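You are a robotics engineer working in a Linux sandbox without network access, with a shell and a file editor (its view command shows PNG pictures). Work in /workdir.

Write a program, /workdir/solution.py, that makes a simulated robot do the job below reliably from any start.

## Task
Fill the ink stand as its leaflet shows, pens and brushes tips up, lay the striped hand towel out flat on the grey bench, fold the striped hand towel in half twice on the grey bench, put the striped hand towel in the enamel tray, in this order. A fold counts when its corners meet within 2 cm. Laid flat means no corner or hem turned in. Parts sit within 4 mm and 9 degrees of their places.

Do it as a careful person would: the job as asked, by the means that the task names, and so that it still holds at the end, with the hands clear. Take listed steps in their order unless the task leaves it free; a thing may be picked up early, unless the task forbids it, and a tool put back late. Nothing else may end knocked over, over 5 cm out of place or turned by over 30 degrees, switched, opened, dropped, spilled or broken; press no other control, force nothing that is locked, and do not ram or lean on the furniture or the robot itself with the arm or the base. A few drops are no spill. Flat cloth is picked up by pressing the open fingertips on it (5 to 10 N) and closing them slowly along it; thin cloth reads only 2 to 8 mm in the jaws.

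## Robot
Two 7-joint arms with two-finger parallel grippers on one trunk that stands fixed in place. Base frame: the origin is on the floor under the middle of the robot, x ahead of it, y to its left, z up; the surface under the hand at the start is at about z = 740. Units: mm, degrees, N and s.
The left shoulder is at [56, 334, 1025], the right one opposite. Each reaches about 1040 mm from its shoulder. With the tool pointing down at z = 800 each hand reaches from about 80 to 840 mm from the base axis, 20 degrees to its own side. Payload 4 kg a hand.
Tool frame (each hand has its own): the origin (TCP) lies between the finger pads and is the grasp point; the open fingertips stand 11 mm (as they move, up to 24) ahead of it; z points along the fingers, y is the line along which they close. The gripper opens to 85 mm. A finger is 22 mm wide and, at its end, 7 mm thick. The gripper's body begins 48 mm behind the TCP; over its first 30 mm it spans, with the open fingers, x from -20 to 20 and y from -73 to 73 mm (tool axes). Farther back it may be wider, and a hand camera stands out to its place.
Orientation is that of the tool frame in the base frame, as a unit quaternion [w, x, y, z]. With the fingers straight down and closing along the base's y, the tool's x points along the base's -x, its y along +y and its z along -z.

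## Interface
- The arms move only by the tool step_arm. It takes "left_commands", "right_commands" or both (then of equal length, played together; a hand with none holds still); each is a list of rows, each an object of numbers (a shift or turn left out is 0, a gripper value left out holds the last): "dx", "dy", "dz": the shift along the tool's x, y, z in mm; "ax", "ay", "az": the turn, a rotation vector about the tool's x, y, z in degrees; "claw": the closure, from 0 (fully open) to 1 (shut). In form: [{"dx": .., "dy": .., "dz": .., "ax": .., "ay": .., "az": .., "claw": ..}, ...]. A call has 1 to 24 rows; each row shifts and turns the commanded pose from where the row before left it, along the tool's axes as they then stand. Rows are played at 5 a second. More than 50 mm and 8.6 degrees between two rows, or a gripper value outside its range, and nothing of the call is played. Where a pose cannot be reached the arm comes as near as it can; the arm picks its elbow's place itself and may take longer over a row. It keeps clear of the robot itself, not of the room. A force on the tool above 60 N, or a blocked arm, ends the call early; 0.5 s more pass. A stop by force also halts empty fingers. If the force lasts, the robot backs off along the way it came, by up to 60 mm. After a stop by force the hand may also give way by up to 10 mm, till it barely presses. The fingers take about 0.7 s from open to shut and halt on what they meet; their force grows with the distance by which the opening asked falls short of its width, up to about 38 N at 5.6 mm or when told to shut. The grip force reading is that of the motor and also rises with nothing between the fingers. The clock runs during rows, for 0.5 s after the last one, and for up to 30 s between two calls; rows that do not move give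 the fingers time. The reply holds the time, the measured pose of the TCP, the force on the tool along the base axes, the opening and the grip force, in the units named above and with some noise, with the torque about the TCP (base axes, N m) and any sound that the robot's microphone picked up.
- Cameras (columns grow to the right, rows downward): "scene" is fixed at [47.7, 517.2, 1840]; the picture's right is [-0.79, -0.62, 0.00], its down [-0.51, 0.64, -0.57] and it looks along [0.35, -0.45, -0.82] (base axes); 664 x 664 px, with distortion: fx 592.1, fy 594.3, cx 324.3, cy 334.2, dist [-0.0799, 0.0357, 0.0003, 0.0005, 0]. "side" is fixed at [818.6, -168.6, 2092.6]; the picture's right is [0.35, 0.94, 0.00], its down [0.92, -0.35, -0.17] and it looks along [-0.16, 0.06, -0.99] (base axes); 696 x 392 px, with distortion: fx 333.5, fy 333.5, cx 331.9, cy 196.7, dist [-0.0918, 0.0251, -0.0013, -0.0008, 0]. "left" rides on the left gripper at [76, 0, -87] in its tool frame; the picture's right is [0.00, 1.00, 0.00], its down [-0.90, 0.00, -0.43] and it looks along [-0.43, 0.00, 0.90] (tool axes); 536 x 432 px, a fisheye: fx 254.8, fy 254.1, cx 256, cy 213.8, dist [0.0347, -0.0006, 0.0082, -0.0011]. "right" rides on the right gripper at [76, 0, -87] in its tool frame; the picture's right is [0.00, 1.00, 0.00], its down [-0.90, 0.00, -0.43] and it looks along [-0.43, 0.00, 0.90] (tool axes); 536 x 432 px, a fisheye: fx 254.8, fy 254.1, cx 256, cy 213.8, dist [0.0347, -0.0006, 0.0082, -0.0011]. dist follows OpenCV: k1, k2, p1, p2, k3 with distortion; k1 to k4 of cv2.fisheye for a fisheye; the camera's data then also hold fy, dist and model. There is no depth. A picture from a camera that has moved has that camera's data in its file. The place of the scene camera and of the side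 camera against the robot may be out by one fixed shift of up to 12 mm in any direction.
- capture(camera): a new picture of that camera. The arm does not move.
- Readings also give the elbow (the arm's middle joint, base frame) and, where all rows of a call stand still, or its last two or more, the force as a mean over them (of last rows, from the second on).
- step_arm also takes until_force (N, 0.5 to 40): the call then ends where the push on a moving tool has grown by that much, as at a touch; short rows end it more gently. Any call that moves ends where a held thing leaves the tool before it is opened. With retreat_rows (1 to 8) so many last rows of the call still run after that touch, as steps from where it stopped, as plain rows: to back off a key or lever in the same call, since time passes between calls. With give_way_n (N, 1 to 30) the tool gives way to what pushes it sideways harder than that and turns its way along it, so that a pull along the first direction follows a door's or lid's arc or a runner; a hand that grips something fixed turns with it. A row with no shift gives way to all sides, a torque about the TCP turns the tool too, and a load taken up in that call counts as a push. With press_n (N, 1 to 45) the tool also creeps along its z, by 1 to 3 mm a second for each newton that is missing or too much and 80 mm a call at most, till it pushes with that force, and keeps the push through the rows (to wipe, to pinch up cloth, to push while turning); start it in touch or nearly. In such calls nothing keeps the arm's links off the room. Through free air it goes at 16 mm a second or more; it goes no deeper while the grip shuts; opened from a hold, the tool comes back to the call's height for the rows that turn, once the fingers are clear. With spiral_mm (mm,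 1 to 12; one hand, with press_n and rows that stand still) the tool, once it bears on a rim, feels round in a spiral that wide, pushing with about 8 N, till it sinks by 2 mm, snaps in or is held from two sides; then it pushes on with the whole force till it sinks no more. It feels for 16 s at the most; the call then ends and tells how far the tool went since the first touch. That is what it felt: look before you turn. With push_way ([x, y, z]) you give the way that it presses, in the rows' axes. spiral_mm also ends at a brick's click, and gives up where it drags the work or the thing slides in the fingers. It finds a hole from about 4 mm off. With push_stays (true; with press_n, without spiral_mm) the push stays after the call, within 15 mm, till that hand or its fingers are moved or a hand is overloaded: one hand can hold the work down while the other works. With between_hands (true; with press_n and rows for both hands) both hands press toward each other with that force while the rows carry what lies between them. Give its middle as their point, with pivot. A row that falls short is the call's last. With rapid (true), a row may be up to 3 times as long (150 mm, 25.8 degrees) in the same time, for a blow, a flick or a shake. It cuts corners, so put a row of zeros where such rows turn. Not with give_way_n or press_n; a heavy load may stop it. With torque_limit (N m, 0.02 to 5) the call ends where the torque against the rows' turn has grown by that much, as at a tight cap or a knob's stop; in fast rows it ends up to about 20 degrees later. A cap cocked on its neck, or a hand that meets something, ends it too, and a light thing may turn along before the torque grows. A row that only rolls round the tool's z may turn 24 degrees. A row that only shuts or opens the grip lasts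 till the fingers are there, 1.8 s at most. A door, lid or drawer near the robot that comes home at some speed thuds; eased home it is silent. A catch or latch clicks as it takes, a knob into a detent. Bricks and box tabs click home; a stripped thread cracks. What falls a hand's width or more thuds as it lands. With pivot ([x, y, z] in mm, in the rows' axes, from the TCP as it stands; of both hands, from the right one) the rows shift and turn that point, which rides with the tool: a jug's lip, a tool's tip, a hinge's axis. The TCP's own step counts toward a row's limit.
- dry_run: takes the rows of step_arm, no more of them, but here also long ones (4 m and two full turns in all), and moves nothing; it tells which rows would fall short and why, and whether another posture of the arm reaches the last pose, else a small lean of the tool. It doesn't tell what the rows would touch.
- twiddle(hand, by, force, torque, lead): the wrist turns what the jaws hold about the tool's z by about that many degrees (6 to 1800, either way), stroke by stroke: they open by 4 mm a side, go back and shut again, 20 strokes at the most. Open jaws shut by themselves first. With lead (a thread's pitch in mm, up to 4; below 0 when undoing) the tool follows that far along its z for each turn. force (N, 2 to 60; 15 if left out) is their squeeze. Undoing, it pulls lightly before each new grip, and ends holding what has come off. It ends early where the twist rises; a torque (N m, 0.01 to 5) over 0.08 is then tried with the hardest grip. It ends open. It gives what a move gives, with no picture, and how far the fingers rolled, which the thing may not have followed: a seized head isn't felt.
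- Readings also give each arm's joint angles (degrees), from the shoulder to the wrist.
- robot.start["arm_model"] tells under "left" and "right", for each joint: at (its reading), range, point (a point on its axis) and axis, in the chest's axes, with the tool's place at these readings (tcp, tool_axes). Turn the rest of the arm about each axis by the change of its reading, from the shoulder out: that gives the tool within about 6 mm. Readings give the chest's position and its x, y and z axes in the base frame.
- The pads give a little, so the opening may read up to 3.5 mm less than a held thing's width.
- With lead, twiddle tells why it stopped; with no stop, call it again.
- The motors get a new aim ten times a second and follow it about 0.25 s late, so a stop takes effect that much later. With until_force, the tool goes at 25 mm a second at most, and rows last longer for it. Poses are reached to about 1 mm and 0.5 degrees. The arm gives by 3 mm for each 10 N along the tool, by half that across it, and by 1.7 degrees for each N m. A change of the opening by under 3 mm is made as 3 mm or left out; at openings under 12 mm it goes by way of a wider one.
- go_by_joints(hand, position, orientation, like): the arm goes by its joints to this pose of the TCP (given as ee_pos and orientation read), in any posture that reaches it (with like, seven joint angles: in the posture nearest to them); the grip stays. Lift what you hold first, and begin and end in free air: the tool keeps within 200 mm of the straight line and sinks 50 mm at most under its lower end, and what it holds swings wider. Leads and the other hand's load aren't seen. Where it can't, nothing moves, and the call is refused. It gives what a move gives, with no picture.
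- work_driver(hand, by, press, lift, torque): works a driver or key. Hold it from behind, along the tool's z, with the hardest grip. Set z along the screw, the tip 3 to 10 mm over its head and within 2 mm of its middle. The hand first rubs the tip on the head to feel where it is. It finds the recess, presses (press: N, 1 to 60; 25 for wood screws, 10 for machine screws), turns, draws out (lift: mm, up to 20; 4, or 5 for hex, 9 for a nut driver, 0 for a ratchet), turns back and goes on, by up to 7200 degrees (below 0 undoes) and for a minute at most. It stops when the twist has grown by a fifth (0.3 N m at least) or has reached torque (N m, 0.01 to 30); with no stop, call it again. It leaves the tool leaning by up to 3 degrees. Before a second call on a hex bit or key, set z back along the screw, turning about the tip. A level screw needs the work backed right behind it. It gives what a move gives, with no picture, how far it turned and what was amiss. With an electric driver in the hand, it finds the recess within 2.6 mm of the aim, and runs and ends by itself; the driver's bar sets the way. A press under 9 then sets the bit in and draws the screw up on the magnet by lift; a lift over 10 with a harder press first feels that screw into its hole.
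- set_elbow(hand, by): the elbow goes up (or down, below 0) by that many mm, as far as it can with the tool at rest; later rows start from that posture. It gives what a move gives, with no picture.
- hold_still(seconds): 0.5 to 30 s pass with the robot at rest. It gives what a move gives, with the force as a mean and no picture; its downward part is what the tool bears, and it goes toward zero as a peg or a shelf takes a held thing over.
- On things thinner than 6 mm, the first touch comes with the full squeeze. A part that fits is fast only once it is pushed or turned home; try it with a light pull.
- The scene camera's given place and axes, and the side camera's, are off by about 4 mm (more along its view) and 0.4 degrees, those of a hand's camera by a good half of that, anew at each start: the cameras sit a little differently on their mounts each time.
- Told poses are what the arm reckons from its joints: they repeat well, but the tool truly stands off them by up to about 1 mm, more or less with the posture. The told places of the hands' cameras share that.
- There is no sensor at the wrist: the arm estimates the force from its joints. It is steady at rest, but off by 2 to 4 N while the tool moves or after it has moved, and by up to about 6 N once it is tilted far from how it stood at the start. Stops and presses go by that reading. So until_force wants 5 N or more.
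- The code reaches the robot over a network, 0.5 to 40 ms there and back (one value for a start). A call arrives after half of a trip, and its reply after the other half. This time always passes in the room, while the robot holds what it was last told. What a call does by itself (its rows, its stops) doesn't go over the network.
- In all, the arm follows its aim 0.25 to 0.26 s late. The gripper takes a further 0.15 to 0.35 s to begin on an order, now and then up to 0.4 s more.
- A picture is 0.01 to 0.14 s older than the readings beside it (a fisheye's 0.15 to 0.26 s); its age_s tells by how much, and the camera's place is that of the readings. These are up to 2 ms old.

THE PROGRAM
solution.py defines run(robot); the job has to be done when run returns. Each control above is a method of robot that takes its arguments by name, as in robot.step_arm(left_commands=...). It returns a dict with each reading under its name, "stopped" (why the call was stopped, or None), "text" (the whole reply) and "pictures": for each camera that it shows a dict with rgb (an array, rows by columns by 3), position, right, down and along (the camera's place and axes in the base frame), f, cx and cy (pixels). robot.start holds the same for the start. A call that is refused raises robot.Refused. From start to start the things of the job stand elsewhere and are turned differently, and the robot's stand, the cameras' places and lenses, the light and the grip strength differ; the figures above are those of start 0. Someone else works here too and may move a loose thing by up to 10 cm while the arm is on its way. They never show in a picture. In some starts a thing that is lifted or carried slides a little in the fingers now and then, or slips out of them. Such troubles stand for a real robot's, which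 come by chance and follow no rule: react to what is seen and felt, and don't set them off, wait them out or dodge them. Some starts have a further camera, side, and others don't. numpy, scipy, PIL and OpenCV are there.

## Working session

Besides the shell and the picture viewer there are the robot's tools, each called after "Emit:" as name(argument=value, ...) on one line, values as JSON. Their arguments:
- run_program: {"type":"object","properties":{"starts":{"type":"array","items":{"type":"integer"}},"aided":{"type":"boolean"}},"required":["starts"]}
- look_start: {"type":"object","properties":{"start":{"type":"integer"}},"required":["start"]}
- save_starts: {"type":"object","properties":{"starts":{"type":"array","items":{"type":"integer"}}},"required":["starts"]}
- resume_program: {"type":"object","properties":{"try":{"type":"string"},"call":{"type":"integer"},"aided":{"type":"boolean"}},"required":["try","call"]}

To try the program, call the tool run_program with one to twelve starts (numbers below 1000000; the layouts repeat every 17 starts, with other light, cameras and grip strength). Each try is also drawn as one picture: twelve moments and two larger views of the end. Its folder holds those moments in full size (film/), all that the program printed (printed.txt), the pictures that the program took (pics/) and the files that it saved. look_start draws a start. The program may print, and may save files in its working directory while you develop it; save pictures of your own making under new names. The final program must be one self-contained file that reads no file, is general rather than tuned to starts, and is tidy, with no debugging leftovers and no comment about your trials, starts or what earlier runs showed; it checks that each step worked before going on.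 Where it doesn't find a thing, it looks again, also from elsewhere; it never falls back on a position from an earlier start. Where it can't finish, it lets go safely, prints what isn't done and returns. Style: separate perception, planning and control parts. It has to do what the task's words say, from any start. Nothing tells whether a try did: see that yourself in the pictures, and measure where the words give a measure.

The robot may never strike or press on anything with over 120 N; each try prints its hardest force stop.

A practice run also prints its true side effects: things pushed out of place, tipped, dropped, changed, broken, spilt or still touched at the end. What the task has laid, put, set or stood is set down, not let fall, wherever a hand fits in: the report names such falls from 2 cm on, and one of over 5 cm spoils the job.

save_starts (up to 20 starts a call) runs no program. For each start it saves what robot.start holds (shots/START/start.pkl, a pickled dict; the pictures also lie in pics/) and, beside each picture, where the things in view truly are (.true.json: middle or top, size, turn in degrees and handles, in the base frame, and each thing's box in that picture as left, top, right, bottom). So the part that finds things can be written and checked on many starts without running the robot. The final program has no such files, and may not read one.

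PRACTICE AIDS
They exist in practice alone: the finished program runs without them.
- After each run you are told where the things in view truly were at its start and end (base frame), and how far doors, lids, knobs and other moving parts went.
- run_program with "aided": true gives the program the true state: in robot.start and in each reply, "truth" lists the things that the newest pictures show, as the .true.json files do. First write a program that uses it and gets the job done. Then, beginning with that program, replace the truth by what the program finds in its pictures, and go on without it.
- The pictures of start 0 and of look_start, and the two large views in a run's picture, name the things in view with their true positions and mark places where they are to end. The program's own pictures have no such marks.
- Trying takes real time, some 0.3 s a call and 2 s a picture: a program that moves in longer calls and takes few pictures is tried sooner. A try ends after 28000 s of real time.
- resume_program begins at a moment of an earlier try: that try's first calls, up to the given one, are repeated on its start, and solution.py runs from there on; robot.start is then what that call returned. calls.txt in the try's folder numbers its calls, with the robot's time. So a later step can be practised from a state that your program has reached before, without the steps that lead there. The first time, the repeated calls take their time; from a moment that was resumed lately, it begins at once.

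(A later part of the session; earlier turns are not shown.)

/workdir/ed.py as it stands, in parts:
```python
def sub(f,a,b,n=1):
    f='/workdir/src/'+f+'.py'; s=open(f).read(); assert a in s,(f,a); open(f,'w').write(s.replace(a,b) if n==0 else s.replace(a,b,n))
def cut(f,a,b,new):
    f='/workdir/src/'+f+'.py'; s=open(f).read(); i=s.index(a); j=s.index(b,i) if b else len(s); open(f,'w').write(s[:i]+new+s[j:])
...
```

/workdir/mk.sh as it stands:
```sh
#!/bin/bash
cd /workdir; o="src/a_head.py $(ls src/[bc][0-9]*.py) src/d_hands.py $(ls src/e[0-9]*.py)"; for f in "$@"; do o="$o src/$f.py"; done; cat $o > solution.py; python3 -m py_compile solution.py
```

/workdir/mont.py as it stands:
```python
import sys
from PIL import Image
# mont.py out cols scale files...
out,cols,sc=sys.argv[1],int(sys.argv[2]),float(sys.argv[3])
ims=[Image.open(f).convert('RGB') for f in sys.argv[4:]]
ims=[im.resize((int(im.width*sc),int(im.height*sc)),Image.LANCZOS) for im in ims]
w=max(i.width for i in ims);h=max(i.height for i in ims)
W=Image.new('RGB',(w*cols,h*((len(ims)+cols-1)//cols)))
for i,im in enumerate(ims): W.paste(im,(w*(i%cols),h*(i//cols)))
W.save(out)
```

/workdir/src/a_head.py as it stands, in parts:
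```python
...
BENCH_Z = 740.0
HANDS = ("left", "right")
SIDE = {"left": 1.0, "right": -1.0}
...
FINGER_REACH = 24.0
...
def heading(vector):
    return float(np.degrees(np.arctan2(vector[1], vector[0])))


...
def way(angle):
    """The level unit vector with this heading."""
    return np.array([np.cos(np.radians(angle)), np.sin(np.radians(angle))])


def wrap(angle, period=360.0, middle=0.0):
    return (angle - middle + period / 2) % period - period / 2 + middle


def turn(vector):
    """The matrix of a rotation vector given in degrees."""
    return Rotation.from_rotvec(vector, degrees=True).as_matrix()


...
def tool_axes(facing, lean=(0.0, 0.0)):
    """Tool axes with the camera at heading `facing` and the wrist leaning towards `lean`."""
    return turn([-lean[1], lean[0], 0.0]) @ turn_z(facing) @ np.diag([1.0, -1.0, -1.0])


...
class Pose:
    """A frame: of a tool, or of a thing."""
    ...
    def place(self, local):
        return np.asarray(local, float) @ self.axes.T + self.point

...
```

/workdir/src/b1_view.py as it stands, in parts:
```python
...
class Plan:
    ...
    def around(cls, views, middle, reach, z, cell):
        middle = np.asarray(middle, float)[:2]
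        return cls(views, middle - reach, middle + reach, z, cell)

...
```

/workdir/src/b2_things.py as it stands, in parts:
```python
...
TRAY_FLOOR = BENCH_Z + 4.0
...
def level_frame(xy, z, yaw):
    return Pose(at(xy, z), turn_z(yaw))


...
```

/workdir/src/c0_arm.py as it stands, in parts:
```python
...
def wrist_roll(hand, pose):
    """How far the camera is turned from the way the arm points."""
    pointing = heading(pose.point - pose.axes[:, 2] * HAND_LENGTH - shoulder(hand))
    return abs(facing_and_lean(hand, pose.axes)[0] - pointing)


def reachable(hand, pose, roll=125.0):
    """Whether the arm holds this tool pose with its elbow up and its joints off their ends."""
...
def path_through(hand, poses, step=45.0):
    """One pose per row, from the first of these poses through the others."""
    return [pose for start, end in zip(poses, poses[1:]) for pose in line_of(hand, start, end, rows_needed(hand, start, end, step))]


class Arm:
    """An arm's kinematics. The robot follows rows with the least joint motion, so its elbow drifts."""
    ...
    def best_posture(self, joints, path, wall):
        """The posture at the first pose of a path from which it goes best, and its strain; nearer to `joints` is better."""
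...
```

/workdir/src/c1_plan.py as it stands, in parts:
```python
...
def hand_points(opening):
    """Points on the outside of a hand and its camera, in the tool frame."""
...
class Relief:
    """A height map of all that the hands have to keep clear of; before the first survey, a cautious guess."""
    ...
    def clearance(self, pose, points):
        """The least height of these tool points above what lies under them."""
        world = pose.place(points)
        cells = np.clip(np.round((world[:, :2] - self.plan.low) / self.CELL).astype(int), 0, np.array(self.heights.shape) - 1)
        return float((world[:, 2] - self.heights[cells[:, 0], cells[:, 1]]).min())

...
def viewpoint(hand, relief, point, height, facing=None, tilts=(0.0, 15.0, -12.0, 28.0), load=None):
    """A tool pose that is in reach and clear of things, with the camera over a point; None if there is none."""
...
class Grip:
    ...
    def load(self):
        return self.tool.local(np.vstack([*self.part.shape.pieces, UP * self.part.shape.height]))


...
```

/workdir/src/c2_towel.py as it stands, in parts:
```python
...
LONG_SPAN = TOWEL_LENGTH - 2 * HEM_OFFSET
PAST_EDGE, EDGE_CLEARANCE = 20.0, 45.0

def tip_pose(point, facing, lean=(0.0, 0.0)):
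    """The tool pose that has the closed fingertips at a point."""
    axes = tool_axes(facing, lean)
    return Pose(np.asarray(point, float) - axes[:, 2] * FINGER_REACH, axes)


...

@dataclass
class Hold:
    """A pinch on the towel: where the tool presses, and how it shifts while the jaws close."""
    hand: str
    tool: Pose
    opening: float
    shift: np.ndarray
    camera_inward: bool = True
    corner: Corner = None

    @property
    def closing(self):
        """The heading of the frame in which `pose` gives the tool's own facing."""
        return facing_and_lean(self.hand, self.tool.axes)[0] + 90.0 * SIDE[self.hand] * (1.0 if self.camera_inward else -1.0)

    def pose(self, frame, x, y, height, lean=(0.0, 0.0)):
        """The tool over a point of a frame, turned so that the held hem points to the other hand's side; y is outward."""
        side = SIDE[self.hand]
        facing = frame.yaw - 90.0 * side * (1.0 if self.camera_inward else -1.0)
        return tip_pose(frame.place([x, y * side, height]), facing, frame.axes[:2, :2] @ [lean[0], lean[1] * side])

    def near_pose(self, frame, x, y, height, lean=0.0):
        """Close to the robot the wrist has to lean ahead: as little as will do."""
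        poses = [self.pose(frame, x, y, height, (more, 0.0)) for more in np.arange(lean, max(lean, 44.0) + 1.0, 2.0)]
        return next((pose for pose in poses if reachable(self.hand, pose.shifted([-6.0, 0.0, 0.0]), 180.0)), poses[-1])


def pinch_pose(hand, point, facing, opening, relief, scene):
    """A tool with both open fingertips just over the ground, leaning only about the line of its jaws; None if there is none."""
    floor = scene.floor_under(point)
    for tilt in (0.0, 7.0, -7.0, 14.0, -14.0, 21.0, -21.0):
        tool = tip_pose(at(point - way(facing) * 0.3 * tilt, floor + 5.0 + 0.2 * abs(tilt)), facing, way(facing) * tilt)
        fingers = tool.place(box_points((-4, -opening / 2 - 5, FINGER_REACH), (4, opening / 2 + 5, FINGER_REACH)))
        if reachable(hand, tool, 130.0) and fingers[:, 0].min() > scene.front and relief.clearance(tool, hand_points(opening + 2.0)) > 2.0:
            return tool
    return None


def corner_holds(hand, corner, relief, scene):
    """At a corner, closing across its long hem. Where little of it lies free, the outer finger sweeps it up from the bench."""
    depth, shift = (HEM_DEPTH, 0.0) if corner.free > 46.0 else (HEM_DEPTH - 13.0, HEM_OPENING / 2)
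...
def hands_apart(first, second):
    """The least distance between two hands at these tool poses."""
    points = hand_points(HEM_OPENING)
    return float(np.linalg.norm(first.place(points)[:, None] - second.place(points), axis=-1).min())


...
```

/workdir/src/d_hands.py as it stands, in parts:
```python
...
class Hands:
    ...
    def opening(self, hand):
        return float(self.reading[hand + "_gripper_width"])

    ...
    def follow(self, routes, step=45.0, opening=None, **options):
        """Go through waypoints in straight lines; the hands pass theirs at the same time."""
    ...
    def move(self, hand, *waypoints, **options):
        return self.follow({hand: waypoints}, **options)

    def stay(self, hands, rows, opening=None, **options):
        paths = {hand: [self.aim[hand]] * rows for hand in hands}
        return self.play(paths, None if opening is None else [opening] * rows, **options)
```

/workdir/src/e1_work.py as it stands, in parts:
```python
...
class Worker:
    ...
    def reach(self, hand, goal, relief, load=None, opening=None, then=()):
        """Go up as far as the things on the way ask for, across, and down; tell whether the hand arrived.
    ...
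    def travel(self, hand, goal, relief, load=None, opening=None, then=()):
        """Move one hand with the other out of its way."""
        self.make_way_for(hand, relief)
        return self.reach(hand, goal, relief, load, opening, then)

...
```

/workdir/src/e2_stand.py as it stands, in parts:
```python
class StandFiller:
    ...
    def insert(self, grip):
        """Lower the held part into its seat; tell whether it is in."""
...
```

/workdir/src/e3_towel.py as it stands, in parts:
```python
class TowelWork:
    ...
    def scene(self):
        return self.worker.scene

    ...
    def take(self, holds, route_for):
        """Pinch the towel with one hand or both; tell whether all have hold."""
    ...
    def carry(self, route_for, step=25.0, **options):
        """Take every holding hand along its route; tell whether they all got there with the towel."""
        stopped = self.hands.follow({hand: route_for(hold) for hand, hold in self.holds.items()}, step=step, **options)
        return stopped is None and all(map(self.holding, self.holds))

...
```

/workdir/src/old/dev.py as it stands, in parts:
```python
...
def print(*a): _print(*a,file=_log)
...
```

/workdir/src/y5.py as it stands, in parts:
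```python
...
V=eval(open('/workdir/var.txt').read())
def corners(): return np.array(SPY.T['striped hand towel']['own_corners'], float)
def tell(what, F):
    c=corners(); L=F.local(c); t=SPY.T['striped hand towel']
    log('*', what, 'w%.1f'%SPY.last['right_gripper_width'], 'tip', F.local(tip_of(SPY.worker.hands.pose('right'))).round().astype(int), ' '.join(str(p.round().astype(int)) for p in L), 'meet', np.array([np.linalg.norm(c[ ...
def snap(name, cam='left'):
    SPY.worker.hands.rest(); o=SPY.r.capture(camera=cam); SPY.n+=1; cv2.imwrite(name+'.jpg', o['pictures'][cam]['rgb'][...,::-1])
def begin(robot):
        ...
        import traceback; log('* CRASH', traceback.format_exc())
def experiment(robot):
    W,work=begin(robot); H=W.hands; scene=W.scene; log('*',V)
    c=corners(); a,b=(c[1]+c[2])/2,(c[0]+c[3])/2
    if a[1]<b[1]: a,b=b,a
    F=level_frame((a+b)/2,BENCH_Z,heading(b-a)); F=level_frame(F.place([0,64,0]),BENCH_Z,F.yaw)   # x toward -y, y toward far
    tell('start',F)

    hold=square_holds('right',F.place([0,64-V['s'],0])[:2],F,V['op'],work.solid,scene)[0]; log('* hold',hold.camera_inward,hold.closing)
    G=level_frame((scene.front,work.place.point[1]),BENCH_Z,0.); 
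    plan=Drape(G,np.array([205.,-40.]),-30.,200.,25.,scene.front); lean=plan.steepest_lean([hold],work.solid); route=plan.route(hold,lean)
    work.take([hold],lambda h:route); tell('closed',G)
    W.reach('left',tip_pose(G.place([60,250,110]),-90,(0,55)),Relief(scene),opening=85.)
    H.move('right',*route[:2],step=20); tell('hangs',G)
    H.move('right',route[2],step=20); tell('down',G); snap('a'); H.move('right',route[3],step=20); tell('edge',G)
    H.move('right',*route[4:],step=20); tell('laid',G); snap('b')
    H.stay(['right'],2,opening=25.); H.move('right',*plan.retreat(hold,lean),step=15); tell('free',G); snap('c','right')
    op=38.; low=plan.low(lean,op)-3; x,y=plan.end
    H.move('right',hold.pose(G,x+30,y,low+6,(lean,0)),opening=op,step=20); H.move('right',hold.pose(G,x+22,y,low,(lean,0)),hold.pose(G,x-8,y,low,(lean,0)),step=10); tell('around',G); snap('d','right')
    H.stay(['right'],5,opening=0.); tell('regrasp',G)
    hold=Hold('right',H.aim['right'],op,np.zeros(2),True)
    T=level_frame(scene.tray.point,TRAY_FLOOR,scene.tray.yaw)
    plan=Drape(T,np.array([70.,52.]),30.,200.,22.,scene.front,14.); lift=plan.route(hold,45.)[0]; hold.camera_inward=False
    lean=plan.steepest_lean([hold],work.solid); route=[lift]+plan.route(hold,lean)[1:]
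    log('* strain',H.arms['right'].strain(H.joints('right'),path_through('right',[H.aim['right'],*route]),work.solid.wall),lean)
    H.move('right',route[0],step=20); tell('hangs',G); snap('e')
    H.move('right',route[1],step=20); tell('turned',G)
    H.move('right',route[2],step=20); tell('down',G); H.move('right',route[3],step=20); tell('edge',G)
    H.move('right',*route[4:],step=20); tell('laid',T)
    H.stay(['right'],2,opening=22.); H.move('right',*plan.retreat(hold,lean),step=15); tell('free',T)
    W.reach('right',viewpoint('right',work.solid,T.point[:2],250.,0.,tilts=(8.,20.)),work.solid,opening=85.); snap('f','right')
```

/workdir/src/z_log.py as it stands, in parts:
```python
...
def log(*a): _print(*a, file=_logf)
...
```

View /workdir/v/m.png

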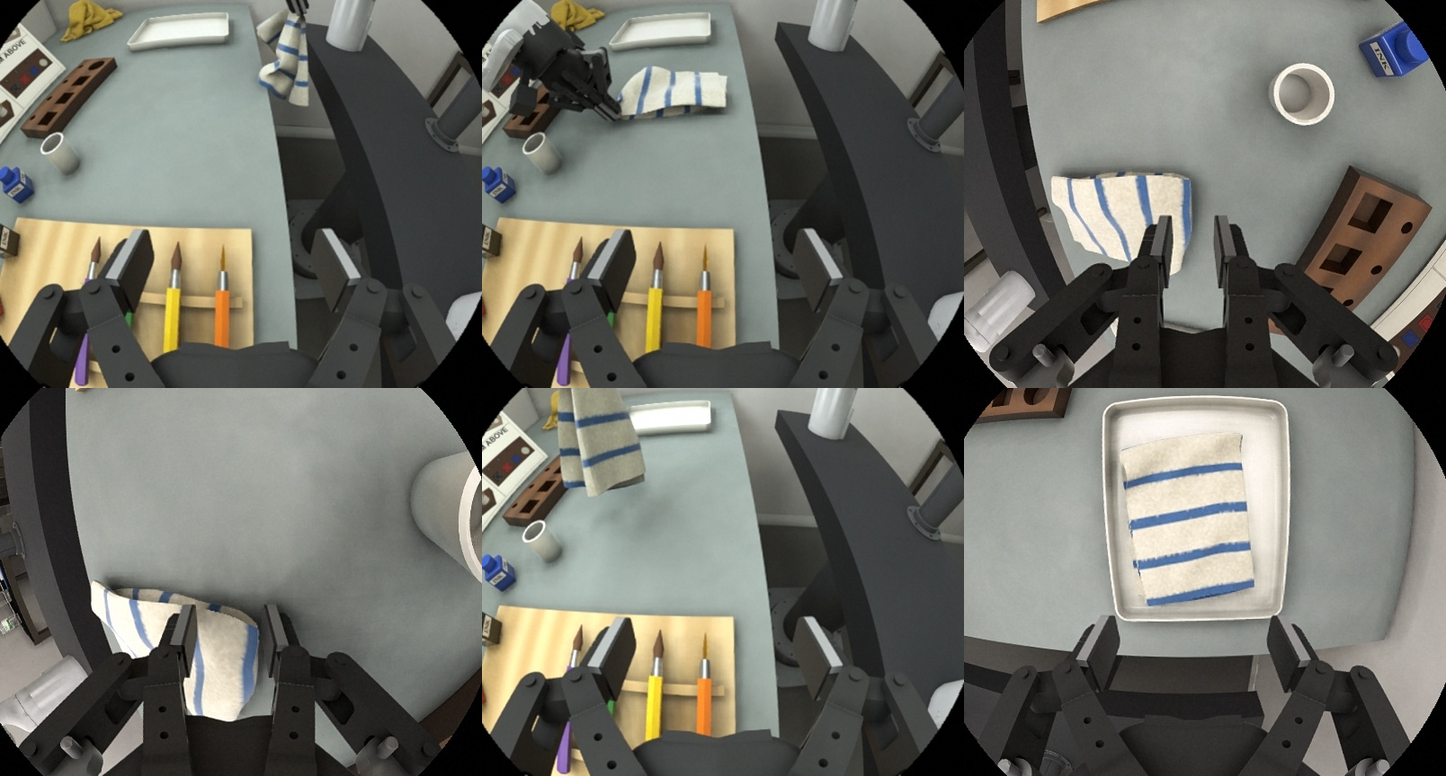

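```bash
cd /workdir; cat ed.py; cat > /tmp/e1.py <<'EOF'
import sys; sys.path.insert(0,'/workdir')
from ed import *
cut('c2_towel','''    @property
    def closing(self):''','''    def near_pose(self''','''    def pose(self, frame, x, y, height, lean=(0.0, 0.0)):
        """The tool over a point of a frame with its jaws closing along x; y, also of the lean, is towards the hand's own side."""
        side = SIDE[self.hand]
        axes = frame.axes @ turn([0.0, lean[0], 0.0]) @ tool_axes(-90.0 * side * (1.0 if self.camera_inward else -1.0), (0.0, side * (lean[1] + self.tilt)))
        return Pose(frame.place([x, y * side, height]) - axes[:, 2] * FINGER_REACH, axes)

''')
sub('c2_towel','''    corner: Corner = None

''','''    corner: Corner = None
    tilt: float = 0.0

''')
s=open('/workdir/src/c2_towel.py').read()
i=s.index('@dataclass\nclass Drape')
s=s[:i]+'''@dataclass
class Drape:
    """How to lift the towel by a crease and lay it down again so that its tail cannot tuck under.

    The tail is lowered beyond the bench's front edge and drawn over it. `start` and `end` are frames
    with their origin in the middle of the crease and y along it; the hands are `span` apart.
    """
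    start: Pose
    end: Pose
    span: float
    length: float
    opening: float
    front: float
    room: float = 26.0

    def low(self, hold, lean, opening):
        """The height of the fingertips' middle when the lower one is just over the ground."""
        return 3.0 + (opening / 2 + 7.0) * np.sin(np.radians(lean)) + 0.1 * hold.tilt

    def route(self, hold, lean):
        half, low, clear = self.span / 2, self.low(hold, lean, self.opening), self.length + 28.0
        edge = level_frame((self.front, self.end.point[1] - np.tan(np.radians(self.end.yaw)) * (self.end.point[0] - self.front)), BENCH_Z, 0.0)
        outside, swing = edge.place([-EDGE_CLEARANCE, 0.0, 0.0]), wrap(-self.start.yaw)
        shares = np.linspace(0.0, 1.0, 2 + int(abs(swing) / 25.0))[:-1]
        turning = [level_frame(self.start.point + (outside - self.start.point) * share, BENCH_Z, self.start.yaw + swing * share) for share in shares]
        radius = 0.75 * self.length - 22.0
        arc = [(-EDGE_CLEARANCE, clear), (-EDGE_CLEARANCE, radius), (0.0, radius), *(way(angle) * radius for angle in (60.0, 35.0))]
        sideways = np.tan(np.radians(self.end.yaw)) * SIDE[hold.hand]
        return [*(hold.pose(frame, 0.0, half, clear, (EDGE_LEAN * share, 0.0)) for frame, share in zip(turning, shares)),
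                *(hold.pose(edge, x, half + sideways * max(x, 0.0), height, (EDGE_LEAN, 0.0)) for x, height in arc),
                hold.pose(self.end, -20.0, half, low + 14.0, (max(15.0, lean - 5.0), 0.0)),
                hold.pose(self.end, 0.0, half, low, (lean, 0.0))]

    def retreat(self, hold, lean):
        """Out of the fold without lifting it: ahead first, then up."""
        low = self.low(hold, lean, self.opening)
        return [hold.pose(self.end, self.room, self.span / 2, low + 14.0, (0.8 * lean, 0.0)),
                hold.pose(self.end, self.room + 8.0, self.span / 2, low + 75.0, (0.5 * lean, 0.0))]

    def steepest_lean(self, holds, relief):
        """The steepest lean at the end that is in reach and keeps the hands off the things around."""
        body = hand_points(self.opening)
        body = body[body[:, 2] < 0.0]
        for lean in (50.0, 43.0, 36.0, 29.0):
            if all(reachable(hold.hand, pose, 135.0) and relief.clearance(pose, body) > 6.0
                   for hold in holds for pose in self.route(hold, lean)[-2:] + self.retreat(hold, lean)):
                return lean
        return 22.0


def crease_hold(hand, crease, span, opening, camera_inward, tilt):
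    """A hold on a crease that is still to be made, with the wrist tilted towards the hand's own side."""
    hold = Hold(hand, None, opening, np.zeros(2), camera_inward, None, tilt)
    hold.tool = hold.pose(crease, 0.0, span / 2, 8.0 + 0.2 * tilt)
    return hold
'''
open('/workdir/src/c2_towel.py','w').write(s)
sub('c2_towel','PAST_EDGE, EDGE_CLEARANCE = 20.0, 45.0','PAST_EDGE, EDGE_CLEARANCE, EDGE_LEAN = 20.0, 45.0, 32.0')
EOF
python3 /tmp/e1.py; cat > /tmp/t.py <<'EOF'
exec(open('/workdir/tl.py').read())
for b in (0,1,32%17):
  st=pickle.load(open('/workdir/shots/%d/start.pkl'%b,'rb'))
arms={h:Arm(st,h) for h in HANDS}
for front,y in ((196,-50),(196,-200),(306,-50),(306,-200)):
  for tl,tr in ((20,12),):
    C=level_frame((front+130,y),740,90.)
    hs=[crease_hold('left',C,92,50,True,tl),crease_hold('right',C,92,50,False,tr)]
    print(front,y,'apart %.0f'%hands_apart(hs[0].tool,hs[1].tool))
    D=Drape(C,level_frame((front+205,y-20),740,0.),92,177,25,front)
    for h in hs:
        r=[h.tool]+D.route(h,50.)+D.retreat(h,50.)
        path=path_through(h.hand,[r[0]]+r)
        print('  ',h.hand,[int(reachable(h.hand,p,135)) for p in r],[int(wrist_roll(h.hand,p)) for p in r],arms[h.hand].best_posture(np.array(st[h.hand+'_joint angles']),path,y-610))
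    C=level_frame((front+135,y),740,0.)
    for inw in (True,False):
      hs=[crease_hold(h,C,326,44,inw,0) for h in HANDS]
      D=Drape(C,level_frame((front+185,y),740,0.),324,114,17,front)
      for h in hs:
        r=[h.tool]+D.route(h,50.)+D.retreat(h,50.)
        path=path_through(h.hand,[r[0]]+r)
        print('   f1',inw,h.hand,[int(reachable(h.hand,p,135)) for p in r],'%.1f'%arms[h.hand].best_posture(np.array(st[h.hand+'_joint angles']),path,y-610)[1])
EOF
python3 /tmp/t.py
```

```text
def sub(f,a,b,n=1):
    f='/workdir/src/'+f+'.py'; s=open(f).read(); assert a in s,(f,a); open(f,'w').write(s.replace(a,b) if n==0 else s.replace(a,b,n))
def cut(f,a,b,new):
    f='/workdir/src/'+f+'.py'; s=open(f).read(); i=s.index(a); j=s.index(b,i) if b else len(s); open(f,'w').write(s[:i]+new+s[j:])
def add(f,new):
    open('/workdir/src/'+f+'.py','a').write(new)
196 -50 apart 22
   left [1, 1, 1, 1, 1, 1, 1, 1, 1, 1, 1, 1, 1, 1] [74, 74, 51, 18, 16, 40, 40, 45, 49, 52, 57, 57, 59, 59] (array([  69.57,   39.37,   -6.6 ,  116.42,   53.44,   29.66, -122.81]), -6.039463045042629)
   right [1, 1, 1, 1, 1, 1, 1, 1, 1, 1, 1, 1, 1, 1] [36, 36, 62, 85, 105, 123, 123, 119, 115, 114, 110, 109, 108, 108] (array([ 32.2 ,  43.6 ,  -6.03, 100.63,  -4.23,  45.63, -33.73]), -3.5355335356286695)
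   f1 True left [1, 1, 1, 1, 1, 1, 1, 1, 1, 1, 1] -2.8
   f1 True right [1, 1, 1, 1, 1, 1, 1, 1, 1, 1, 1] -2.8
   f1 False left [1, 1, 1, 1, 1, 1, 1, 1, 1, 1, 1] -2.8
   f1 False right [1, 1, 1, 1, 1, 1, 1, 1, 1, 1, 1] 0.5
196 -200 apart 22
   left [1, 1, 1, 1, 1, 1, 1, 1, 1, 1, 1, 1, 1, 1] [78, 78, 57, 29, 1, 27, 27, 31, 36, 39, 45, 46, 47, 47] (array([ 88.29,  50.95,  16.78,  86.59,  10.32,  39.87, -85.7 ]), -2.7269888976466934)
   right [1, 1, 1, 1, 1, 1, 1, 1, 1, 1, 1, 1, 1, 1] [19, 19, 43, 64, 82, 93, 93, 93, 93, 93, 94, 95, 94, 92] (array([ 13.89,  38.39,  -6.71, 114.64,   0.26,  38.5 , -19.81]), -2.907856167866214)
   f1 True left [1, 1, 1, 1, 1, 1, 1, 1, 1, 1, 1] -7.0
   f1 True right [1, 1, 1, 1, 1, 1, 1, 1, 1, 1, 1] -3.3
   f1 False left [0, 0, 0, 0, 0, 0, 0, 1, 1, 1, 1] -2.2
   f1 False right [1, 1, 1, 1, 1, 1, 1, 1, 1, 1, 1] -1.5
306 -50 apart 22
   left [1, 1, 1, 1, 1, 1, 1, 1, 1, 1, 1, 0, 0, 1] [60, 60, 34, 0, 29, 50, 50, 53, 56, 58, 61, 61, 62, 63] (array([  56.18,   42.18,   -5.97,  108.13,   49.46,   28.53, -104.05]), 10.092481922500127)
   right [1, 1, 1, 1, 1, 1, 1, 1, 1, 1, 1, 0, 1, 1] [30, 30, 54, 77, 97, 115, 115, 113, 110, 109, 107, 107, 106, 106] (array([  9.07,  59.29, -40.62,  78.85,  30.36,  63.99, -52.92]), 7.769836512322428)
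   f1 True left [1, 1, 1, 1, 1, 1, 1, 1, 0, 1, 1] 17.9
   f1 True right [1, 1, 1, 1, 1, 1, 1, 1, 0, 1, 1] 3.9
   f1 False left [1, 1, 1, 1, 1, 1, 1, 1, 0, 1, 1] 17.9
   f1 False right [1, 1, 1, 1, 1, 1, 1, 1, 0, 1, 1] 3.9
306 -200 apart 22
   left [1, 1, 1, 1, 1, 1, 1, 1, 1, 1, 0, 0, 0, 0] [68, 68, 44, 15, 13, 37, 37, 40, 43, 46, 50, 50, 52, 52] (array([ 65.15,  53.71,  -4.8 ,  78.23,  32.47,  45.03, -90.35]), 91.15728304266487)
   right [1, 1, 1, 1, 1, 1, 1, 1, 1, 1, 1, 0, 1, 1] [15, 15, 38, 60, 78, 93, 93, 93, 93, 93, 94, 95, 94, 92] (array([ -9.92,  55.26, -43.14,  92.17,  35.04,  59.73, -44.65]), 6.052104866109431)
   f1 True left [1, 1, 1, 1, 1, 1, 1, 0, 0, 0, 0] 40.3
   f1 True right [1, 1, 1, 1, 1, 1, 1, 1, 0, 1, 1] 0.7
   f1 False left [1, 1, 1, 1, 1, 1, 1, 0, 0, 0, 0] 41.2
   f1 False right [1, 1, 1, 1, 1, 1, 1, 1, 0, 1, 1] 0.6
```

```bash
cd /workdir; python3 - <<'EOF'
s=open('src/y5.py').read()
i=s.index('def experiment')
s=s[:i]+'''def experiment(robot):
    W,work=begin(robot); H=W.hands; scene=W.scene; log('*',V)
    c=corners(); a,b=(c[1]+c[2])/2,(c[0]+c[3])/2
    if a[1]<b[1]: a,b=b,a
    F=level_frame((a+b)/2,BENCH_Z,heading(a-b)); span=128-V['near']-V['far']
    C=level_frame(F.place([0,-V['near']-span/2,0]),BENCH_Z,F.yaw)
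    G=level_frame((scene.front,work.place.point[1]),BENCH_Z,0.); tell('start',G)
    holds=[crease_hold('left',C,span,V['op'],True,V['tl']),crease_hold('right',C,span,V['op'],False,V['tr'])]
    plan=Drape(C,level_frame(G.place([205,60,0]),BENCH_Z,0.),span,165.,25.,scene.front); lean=plan.steepest_lean(holds,work.solid); log('* lean',lean)
    ok=work.take(holds,lambda h:plan.route(h,lean)); tell('closed',G); log('*',ok,H.opening('left'))
    n=len(plan.route(holds[0],lean))-7
    work.carry(lambda h:plan.route(h,lean)[:1],20.); tell('hangs',G)
    work.carry(lambda h:plan.route(h,lean)[1:n+1],20.); tell('turned',G)
    work.carry(lambda h:plan.route(h,lean)[n+1:n+3],20.); tell('edge',G)
    work.carry(lambda h:plan.route(h,lean)[n+3:],20.); tell('laid',G)
    H.stay(HANDS,2,opening=25.); H.follow({h.hand:plan.retreat(h,lean) for h in holds},step=15); tell('free',G); work.holds.clear()
    W.travel('right',viewpoint('right',work.solid,plan.end.place([-85,0,0])[:2],300.,0.,tilts=(8.,20.)),Relief(scene),opening=85.); snap('c','right')
    hold=Hold('right',None,38.,np.zeros(2),False); E=plan.end; lean=50.; low=plan.low(hold,lean,38.)-3
    W.reach('right',hold.pose(E,40,0,low+30,(lean,0)),work.solid,opening=38.)
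    W.reach('left',tip_pose(G.place([60,300,110]),-90,(0,55)),Relief(scene),opening=85.)
    H.move('right',hold.pose(E,30,0,low+3,(lean,0)),hold.pose(E,22,0,low,(lean,0)),hold.pose(E,-8,0,low,(lean,0)),step=10); tell('around',G); snap('d')
    H.stay(['right'],5,opening=0.); tell('regrasp',G)
    T=level_frame(scene.tray.point,TRAY_FLOOR,wrap(scene.tray.yaw,180.))
    plan=Drape(E,level_frame(T.place([90,0,0]),TRAY_FLOOR,T.yaw),0.,170.,22.,scene.front,14.)
    lean=plan.steepest_lean([hold],work.solid); route=plan.route(hold,lean)
    H.move('right',route[0],step=20); tell('hangs',G); snap('e')
    H.move('right',route[1],step=20); tell('turned',G)
    H.move('right',route[2:4][0],route[3],step=20); tell('edge',G)
    H.move('right',*route[4:],step=20); tell('laid',T)
    H.stay(['right'],2,opening=22.); H.move('right',*plan.retreat(hold,lean),step=15); tell('free',T)
    W.reach('right',viewpoint('right',work.solid,T.point[:2],250.,0.,tilts=(8.,20.)),work.solid,opening=85.); snap('f','right')
'''
open('src/y5.py','w').write(s)
EOF
echo "{'near':20,'far':14,'op':50,'tl':22,'tr':14}" > var.txt; ./mk.sh z_log y5
```

```text
(no output)
```

Emit:
resume_program(try="024_start32", call=77, aided=true)

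```text
start 32: the program ran to its end; ended at 249 s after 36 calls; force stops 0; side effects: none; picture: runs/029_start32/film.png
truly, at the start (base frame, mm): ink stand middle [677.0, -92.0, 753.0], turned -103.0 degrees; black ink bottle middle [648.0, 216.0, 776.0], turned -166.0 degrees; red ink bottle middle [654.0, 301.0, 776.0], turned 132.0 degrees; blue ink bottle middle [670.0, 128.0, 767.0], turned 129.0 degrees; rinsing pot middle [595.0, 82.0, 766.0], turned 118.0 degrees; green dip pen middle [452.0, 270.0, 764.0], turned -1.0 degrees; orange dip pen middle [366.0, 270.0, 764.0], turned -1.0 degrees; purple ink brush middle [495.0, 269.0, 764.0], turned -1.0 degrees; yellow ink brush middle [409.0, 270.0, 764.0], turned -1.0 degrees; striped hand towel middle [549.0, -81.0, 761.0], its own corners [[499.0, -171.0, 743.0], [492.0, -28.0, 741.0], [521.0, -72.0, 787.0], [620.0, -167.0, 778.0]], 26% lying open; grey bench top [686.0, -66.0, 740.0], turned -90.0 degrees; towel tray top [484.0, -349.0, 744.0], turned -89.0 degrees; pen board middle [498.0, 269.0, 749.0], turned -91.0 degrees; enamel tray middle [484.0, -349.0, 752.0], turned -89.0 degrees
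truly, at the end (base frame, mm): ink stand middle [677.0, -92.0, 753.0], turned -103.0 degrees; black ink bottle middle [648.0, 216.0, 776.0], turned -166.0 degrees; red ink bottle middle [654.0, 301.0, 776.0], turned 132.0 degrees; blue ink bottle middle [670.0, 128.0, 767.0], turned 129.0 degrees; rinsing pot middle [598.0, 82.0, 766.0], turned 117.0 degrees; green dip pen middle [452.0, 270.0, 764.0], turned -1.0 degrees; orange dip pen middle [366.0, 270.0, 764.0], turned -1.0 degrees; purple ink brush middle [495.0, 269.0, 764.0], turned -1.0 degrees; yellow ink brush middle [409.0, 270.0, 764.0], turned -1.0 degrees; striped hand towel middle [431.0, 35.0, 743.0], its own corners [[342.0, 93.0, 745.0], [354.0, 96.0, 741.0], [343.0, 94.0, 743.0], [343.0, 87.0, 745.0]], 26% lying open; grey bench top [686.0, -66.0, 740.0], turned -90.0 degrees; towel tray top [495.0, -349.0, 744.0], turned -89.0 degrees; enamel tray middle [495.0, -349.0, 752.0], turned -89.0 degrees; pen board middle [498.0, 269.0, 749.0], turned -91.0 degrees
```

```bash
cd /workdir; d=runs/029_start32; grep -v strain $d/log.txt | cut -c1-220; python3 mont.py v/m.png 2 1 $d/c.jpg $d/d.jpg $d/e.jpg $d/f.jpg
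```

```text
* {'near': 20, 'far': 14, 'op': 50, 'tl': 22, 'tr': 14}
* start w85.1 tip [ 60   1 224] [  76 -186    2] [ 62 168   3] [ 62 175   1] [  79 -182    1] meet [  5   7 354 357 361 350] top 5 0.52
* lean 22.0
  #1 t164 R 6 [488.7 -38.1 848.7] w50.4 F [-2.   1.6 -0.7]  
  #2 t170 go_by_joints left [  4.9  20.5 -15.7  99.8  22.7  59.2 -28. ] [  3.6  20.8 -17.5  99.5  23.5  59.7 -28.4] None
  #3 t174 go_by_joints left [ 56.3  33.2  -7.6 107.2  41.8  37.6 -98. ] [ 56.7  33.3  -7.1 107.1  41.5  37.6 -97.5] None
  #4 t175 L 1 [378.  -42.7 850.3] w50.4 F [-1.1  1.8  1.5]  
  #5 t179 L 2 [378.6 -42.9 775.3] w50.4 F [-0.7  1.1  2.4] {'until_force': 10.0} 
  #5 t179 R 2 [488.3 -37.9 774. ] w50.4 F [-1.4  2.1  3.4] {'until_force': 10.0} 
  #6 t180 L 5 [381.5 -42.9 767.2] w50.4 F [-1.6  2.4  1.5] {'press_n': 9.0} 
  #6 t180 R 5 [486.3 -38.5 765. ] w50.4 F [-1.2  1.1  0.9] {'press_n': 9.0} 
  #7 t188 L 9 [383.9 -43.7 768.6] w5.3 F [-1.2  1.1  8.9] {'press_n': 9.0} 
  #7 t188 R 9 [486.7 -37.5 767.5] w4.8 F [-2.  -1.4  8.6] {'press_n': 9.0} 
  #8 t190 L 4 [382.6 -42.9 769.2] w3.1 F [0.5 1.4 3.4] {'press_n': 3.0} 
  #8 t190 R 4 [486.4 -37.9 767.6] w4.8 F [-1.3 -0.6  3.8] {'press_n': 3.0} 
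  #9 t191 L 1 [381.  -42.5 779.2] w3.1 F [ 0.8  1.9 -1.6]  
  #9 t191 R 1 [486.1 -38.5 777.1] w4.8 F [-2.4  2.1 -1.5]  
* #9 t191 took {'left': (3.1, None), 'right': (4.8, None)} l->c1:156 r->c1:191 | open 0.45 top 34 z [1 3 1 1]
* closed w4.8 tip [182  -1  14] [  76 -164    1] [ 65 148   3] [ 65 155   1] [  82 -166    1] meet [  6   7 312 321 319 314] top 34 0.45
* True 3.1
  #10 t193 L 9 [380.3 -42.3 955.7] w3.1 F [0.8 0.9 0.8]  
  #10 t193 R 9 [486.5 -38.2 957.8] w4.8 F [-5.  -1.  -0.4]  
* hangs w4.8 tip [183  -1 194] [ 74 -10  31] [66  8 39] [70  4 25] [77 -4 27] meet [ 7 15 21 10 15 20] top 210 0.06
  #11 t198 L 20 [265.7  78.8 951.6] w2.8 F [-0.2  3.2  1.2]  
  #11 t198 R 20 [264.9 -30.  953.8] w4.5 F [-1.7 -1.4 -0.6]  
* turned w4.5 tip [-45  13 194] [-54 132  33] [-41 128  35] [-43 129  24] [-46 119  27] meet [16 11 13 10 14 13] top 206 0.06
  #12 t200 L 8 [310.8  78.4 860.6] w2.8 F [-0.7  4.   1.9]  
  #12 t200 R 8 [310.4 -30.3 862.5] w4.5 F [-3.4 -0.2 -0.1]  
* edge w4.5 tip [  0  13 103] [-17 134 -57] [ -7 131 -56] [ -9 130 -66] [-11 122 -64] meet [15 10 10  8 12 12] top 115 0.06
  #13 t203 L 14 [511.8  79.1 774.5] w3.1 F [-2.1  2.4  4. ]  
  #13 t203 R 14 [511.6 -30.2 774.4] w4.5 F [-1.2  0.3  0.5]  
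* laid w4.5 tip [205  13  13] [ 44 130   5] [ 55 133   1] [ 45 130   3] [ 44 124   5] meet [ 6 10 12  6  2 14] top 28 0.24
  #14 t206 L 2 [512.1  78.4 776.6] w24.9 F [0.9 2.1 0.5]  
  #14 t206 R 2 [511.7 -30.5 774.6] w25.2 F [-2.  -0.6 -0.2]  
  #15 t208 L 7 [541.5  79.7 849. ] w24.9 F [-1.6  0.8  1. ]  
  #15 t208 R 7 [541.3 -30.6 850.5] w25.2 F [-2.3 -0.4  2.6]  
* free w25.2 tip [239  13  88] [ 44 130   5] [ 56 133   1] [ 45 131   3] [ 45 124   5] meet [ 6 11 13  7  2 14] top 14 0.26
  #16 t212 L 12 [ 380.8  491.1 1077.5] w24.9 F [-0.8  2.   1.1]  
  #17 t215 R 15 [354.4  23.3 944.8] w84.8 F [-2.5 -0.9  0.3]  
  #20 t220 R 17 [510.9  21.6 856. ] w37.5 F [-2.4  1.   0.6]   right hand out of reach, approached as far as the arm can: row 14 (row 14: joint 6 at its end (1 is at the sho
  #21 t223 L 14 [358.6 281.6 862.9] w85.1 F [-1.7  1.2 -0.3]  
  #22 t224 R 13 [514.9  20.6 848.7] w38.1 F [-2.3 -0.5  0.6]   right hand out of reach, approached as far as the arm can: row 2 (row 2: joint 6 at its end (1 is at the shoul
* around w38.1 tip [203  58  89] [ 44 130   5] [ 56 133   1] [ 45 131   3] [ 45 124   5] meet [ 6 11 13  7  2 14] top 14 0.26
  #25 t227 R 5 [514.9  20.6 848.9] w0.0 F [-2.5 -0.3  0.6]  
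* regrasp w0.0 tip [203  58  90] [ 44 130   5] [ 56 133   1] [ 45 131   3] [ 45 124   5] meet [ 6 11 13  7  2 14] top 14 0.26
  #26 t230 R 7 [503.8  22.2 962.1] w0.0 F [-1.2 -3.6  1. ]  
* hangs w0.0 tip [206  60 198] [ 44 130   5] [ 56 133   1] [ 45 131   3] [ 45 124   5] meet [ 6 11 13  7  2 14] top 14 0.26
  #29 t236 R 23 [ 265.5 -348.1  958. ] w0.0 F [-2.2  0.8 -0.3]  
* turned w0.0 tip [ -45 -311  198] [ 44 130   5] [ 56 133   1] [ 45 131   3] [ 45 124   5] meet [ 6 11 13  7  2 14] top 14 0.26
  #30 t238 R 8 [ 311.1 -348.1  864.8] w0.0 F [-1.9  0.5  0.1]  
* edge w0.0 tip [   0 -311  104] [ 44 130   5] [ 56 133   1] [ 45 131   3] [ 45 124   5] meet [ 6 11 13  7  2 14] top 14 0.26
  #31 t242 R 17 [ 587.1 -342.1  775.2] w0.0 F [-3.   1.9  1.3]  
* laid w0.0 tip [89  1 12] [-133  440    1] [-121  443   -3] [-132  441   -1] [-132  434    1] meet [ 6 11 13  7  2 14] top 14 0.26
  #32 t243 R 2 [ 587.8 -342.2  779.2] w21.3 F [-6.2  1.8  8.7]  
  #33 t245 R 7 [ 602.8 -342.2  853.5] w22.1 F [-3.1  0.3  1.4]  
* free w22.1 tip [112   0  87] [-133  440    1] [-121  443   -3] [-132  441   -1] [-132  434    1] meet [ 6 11 13  7  2 14] top 14 0.26
  #34 t248 R 14 [ 419.9 -344.7  892.7] w84.8 F [-2.3 -0.6  1.4]  
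```

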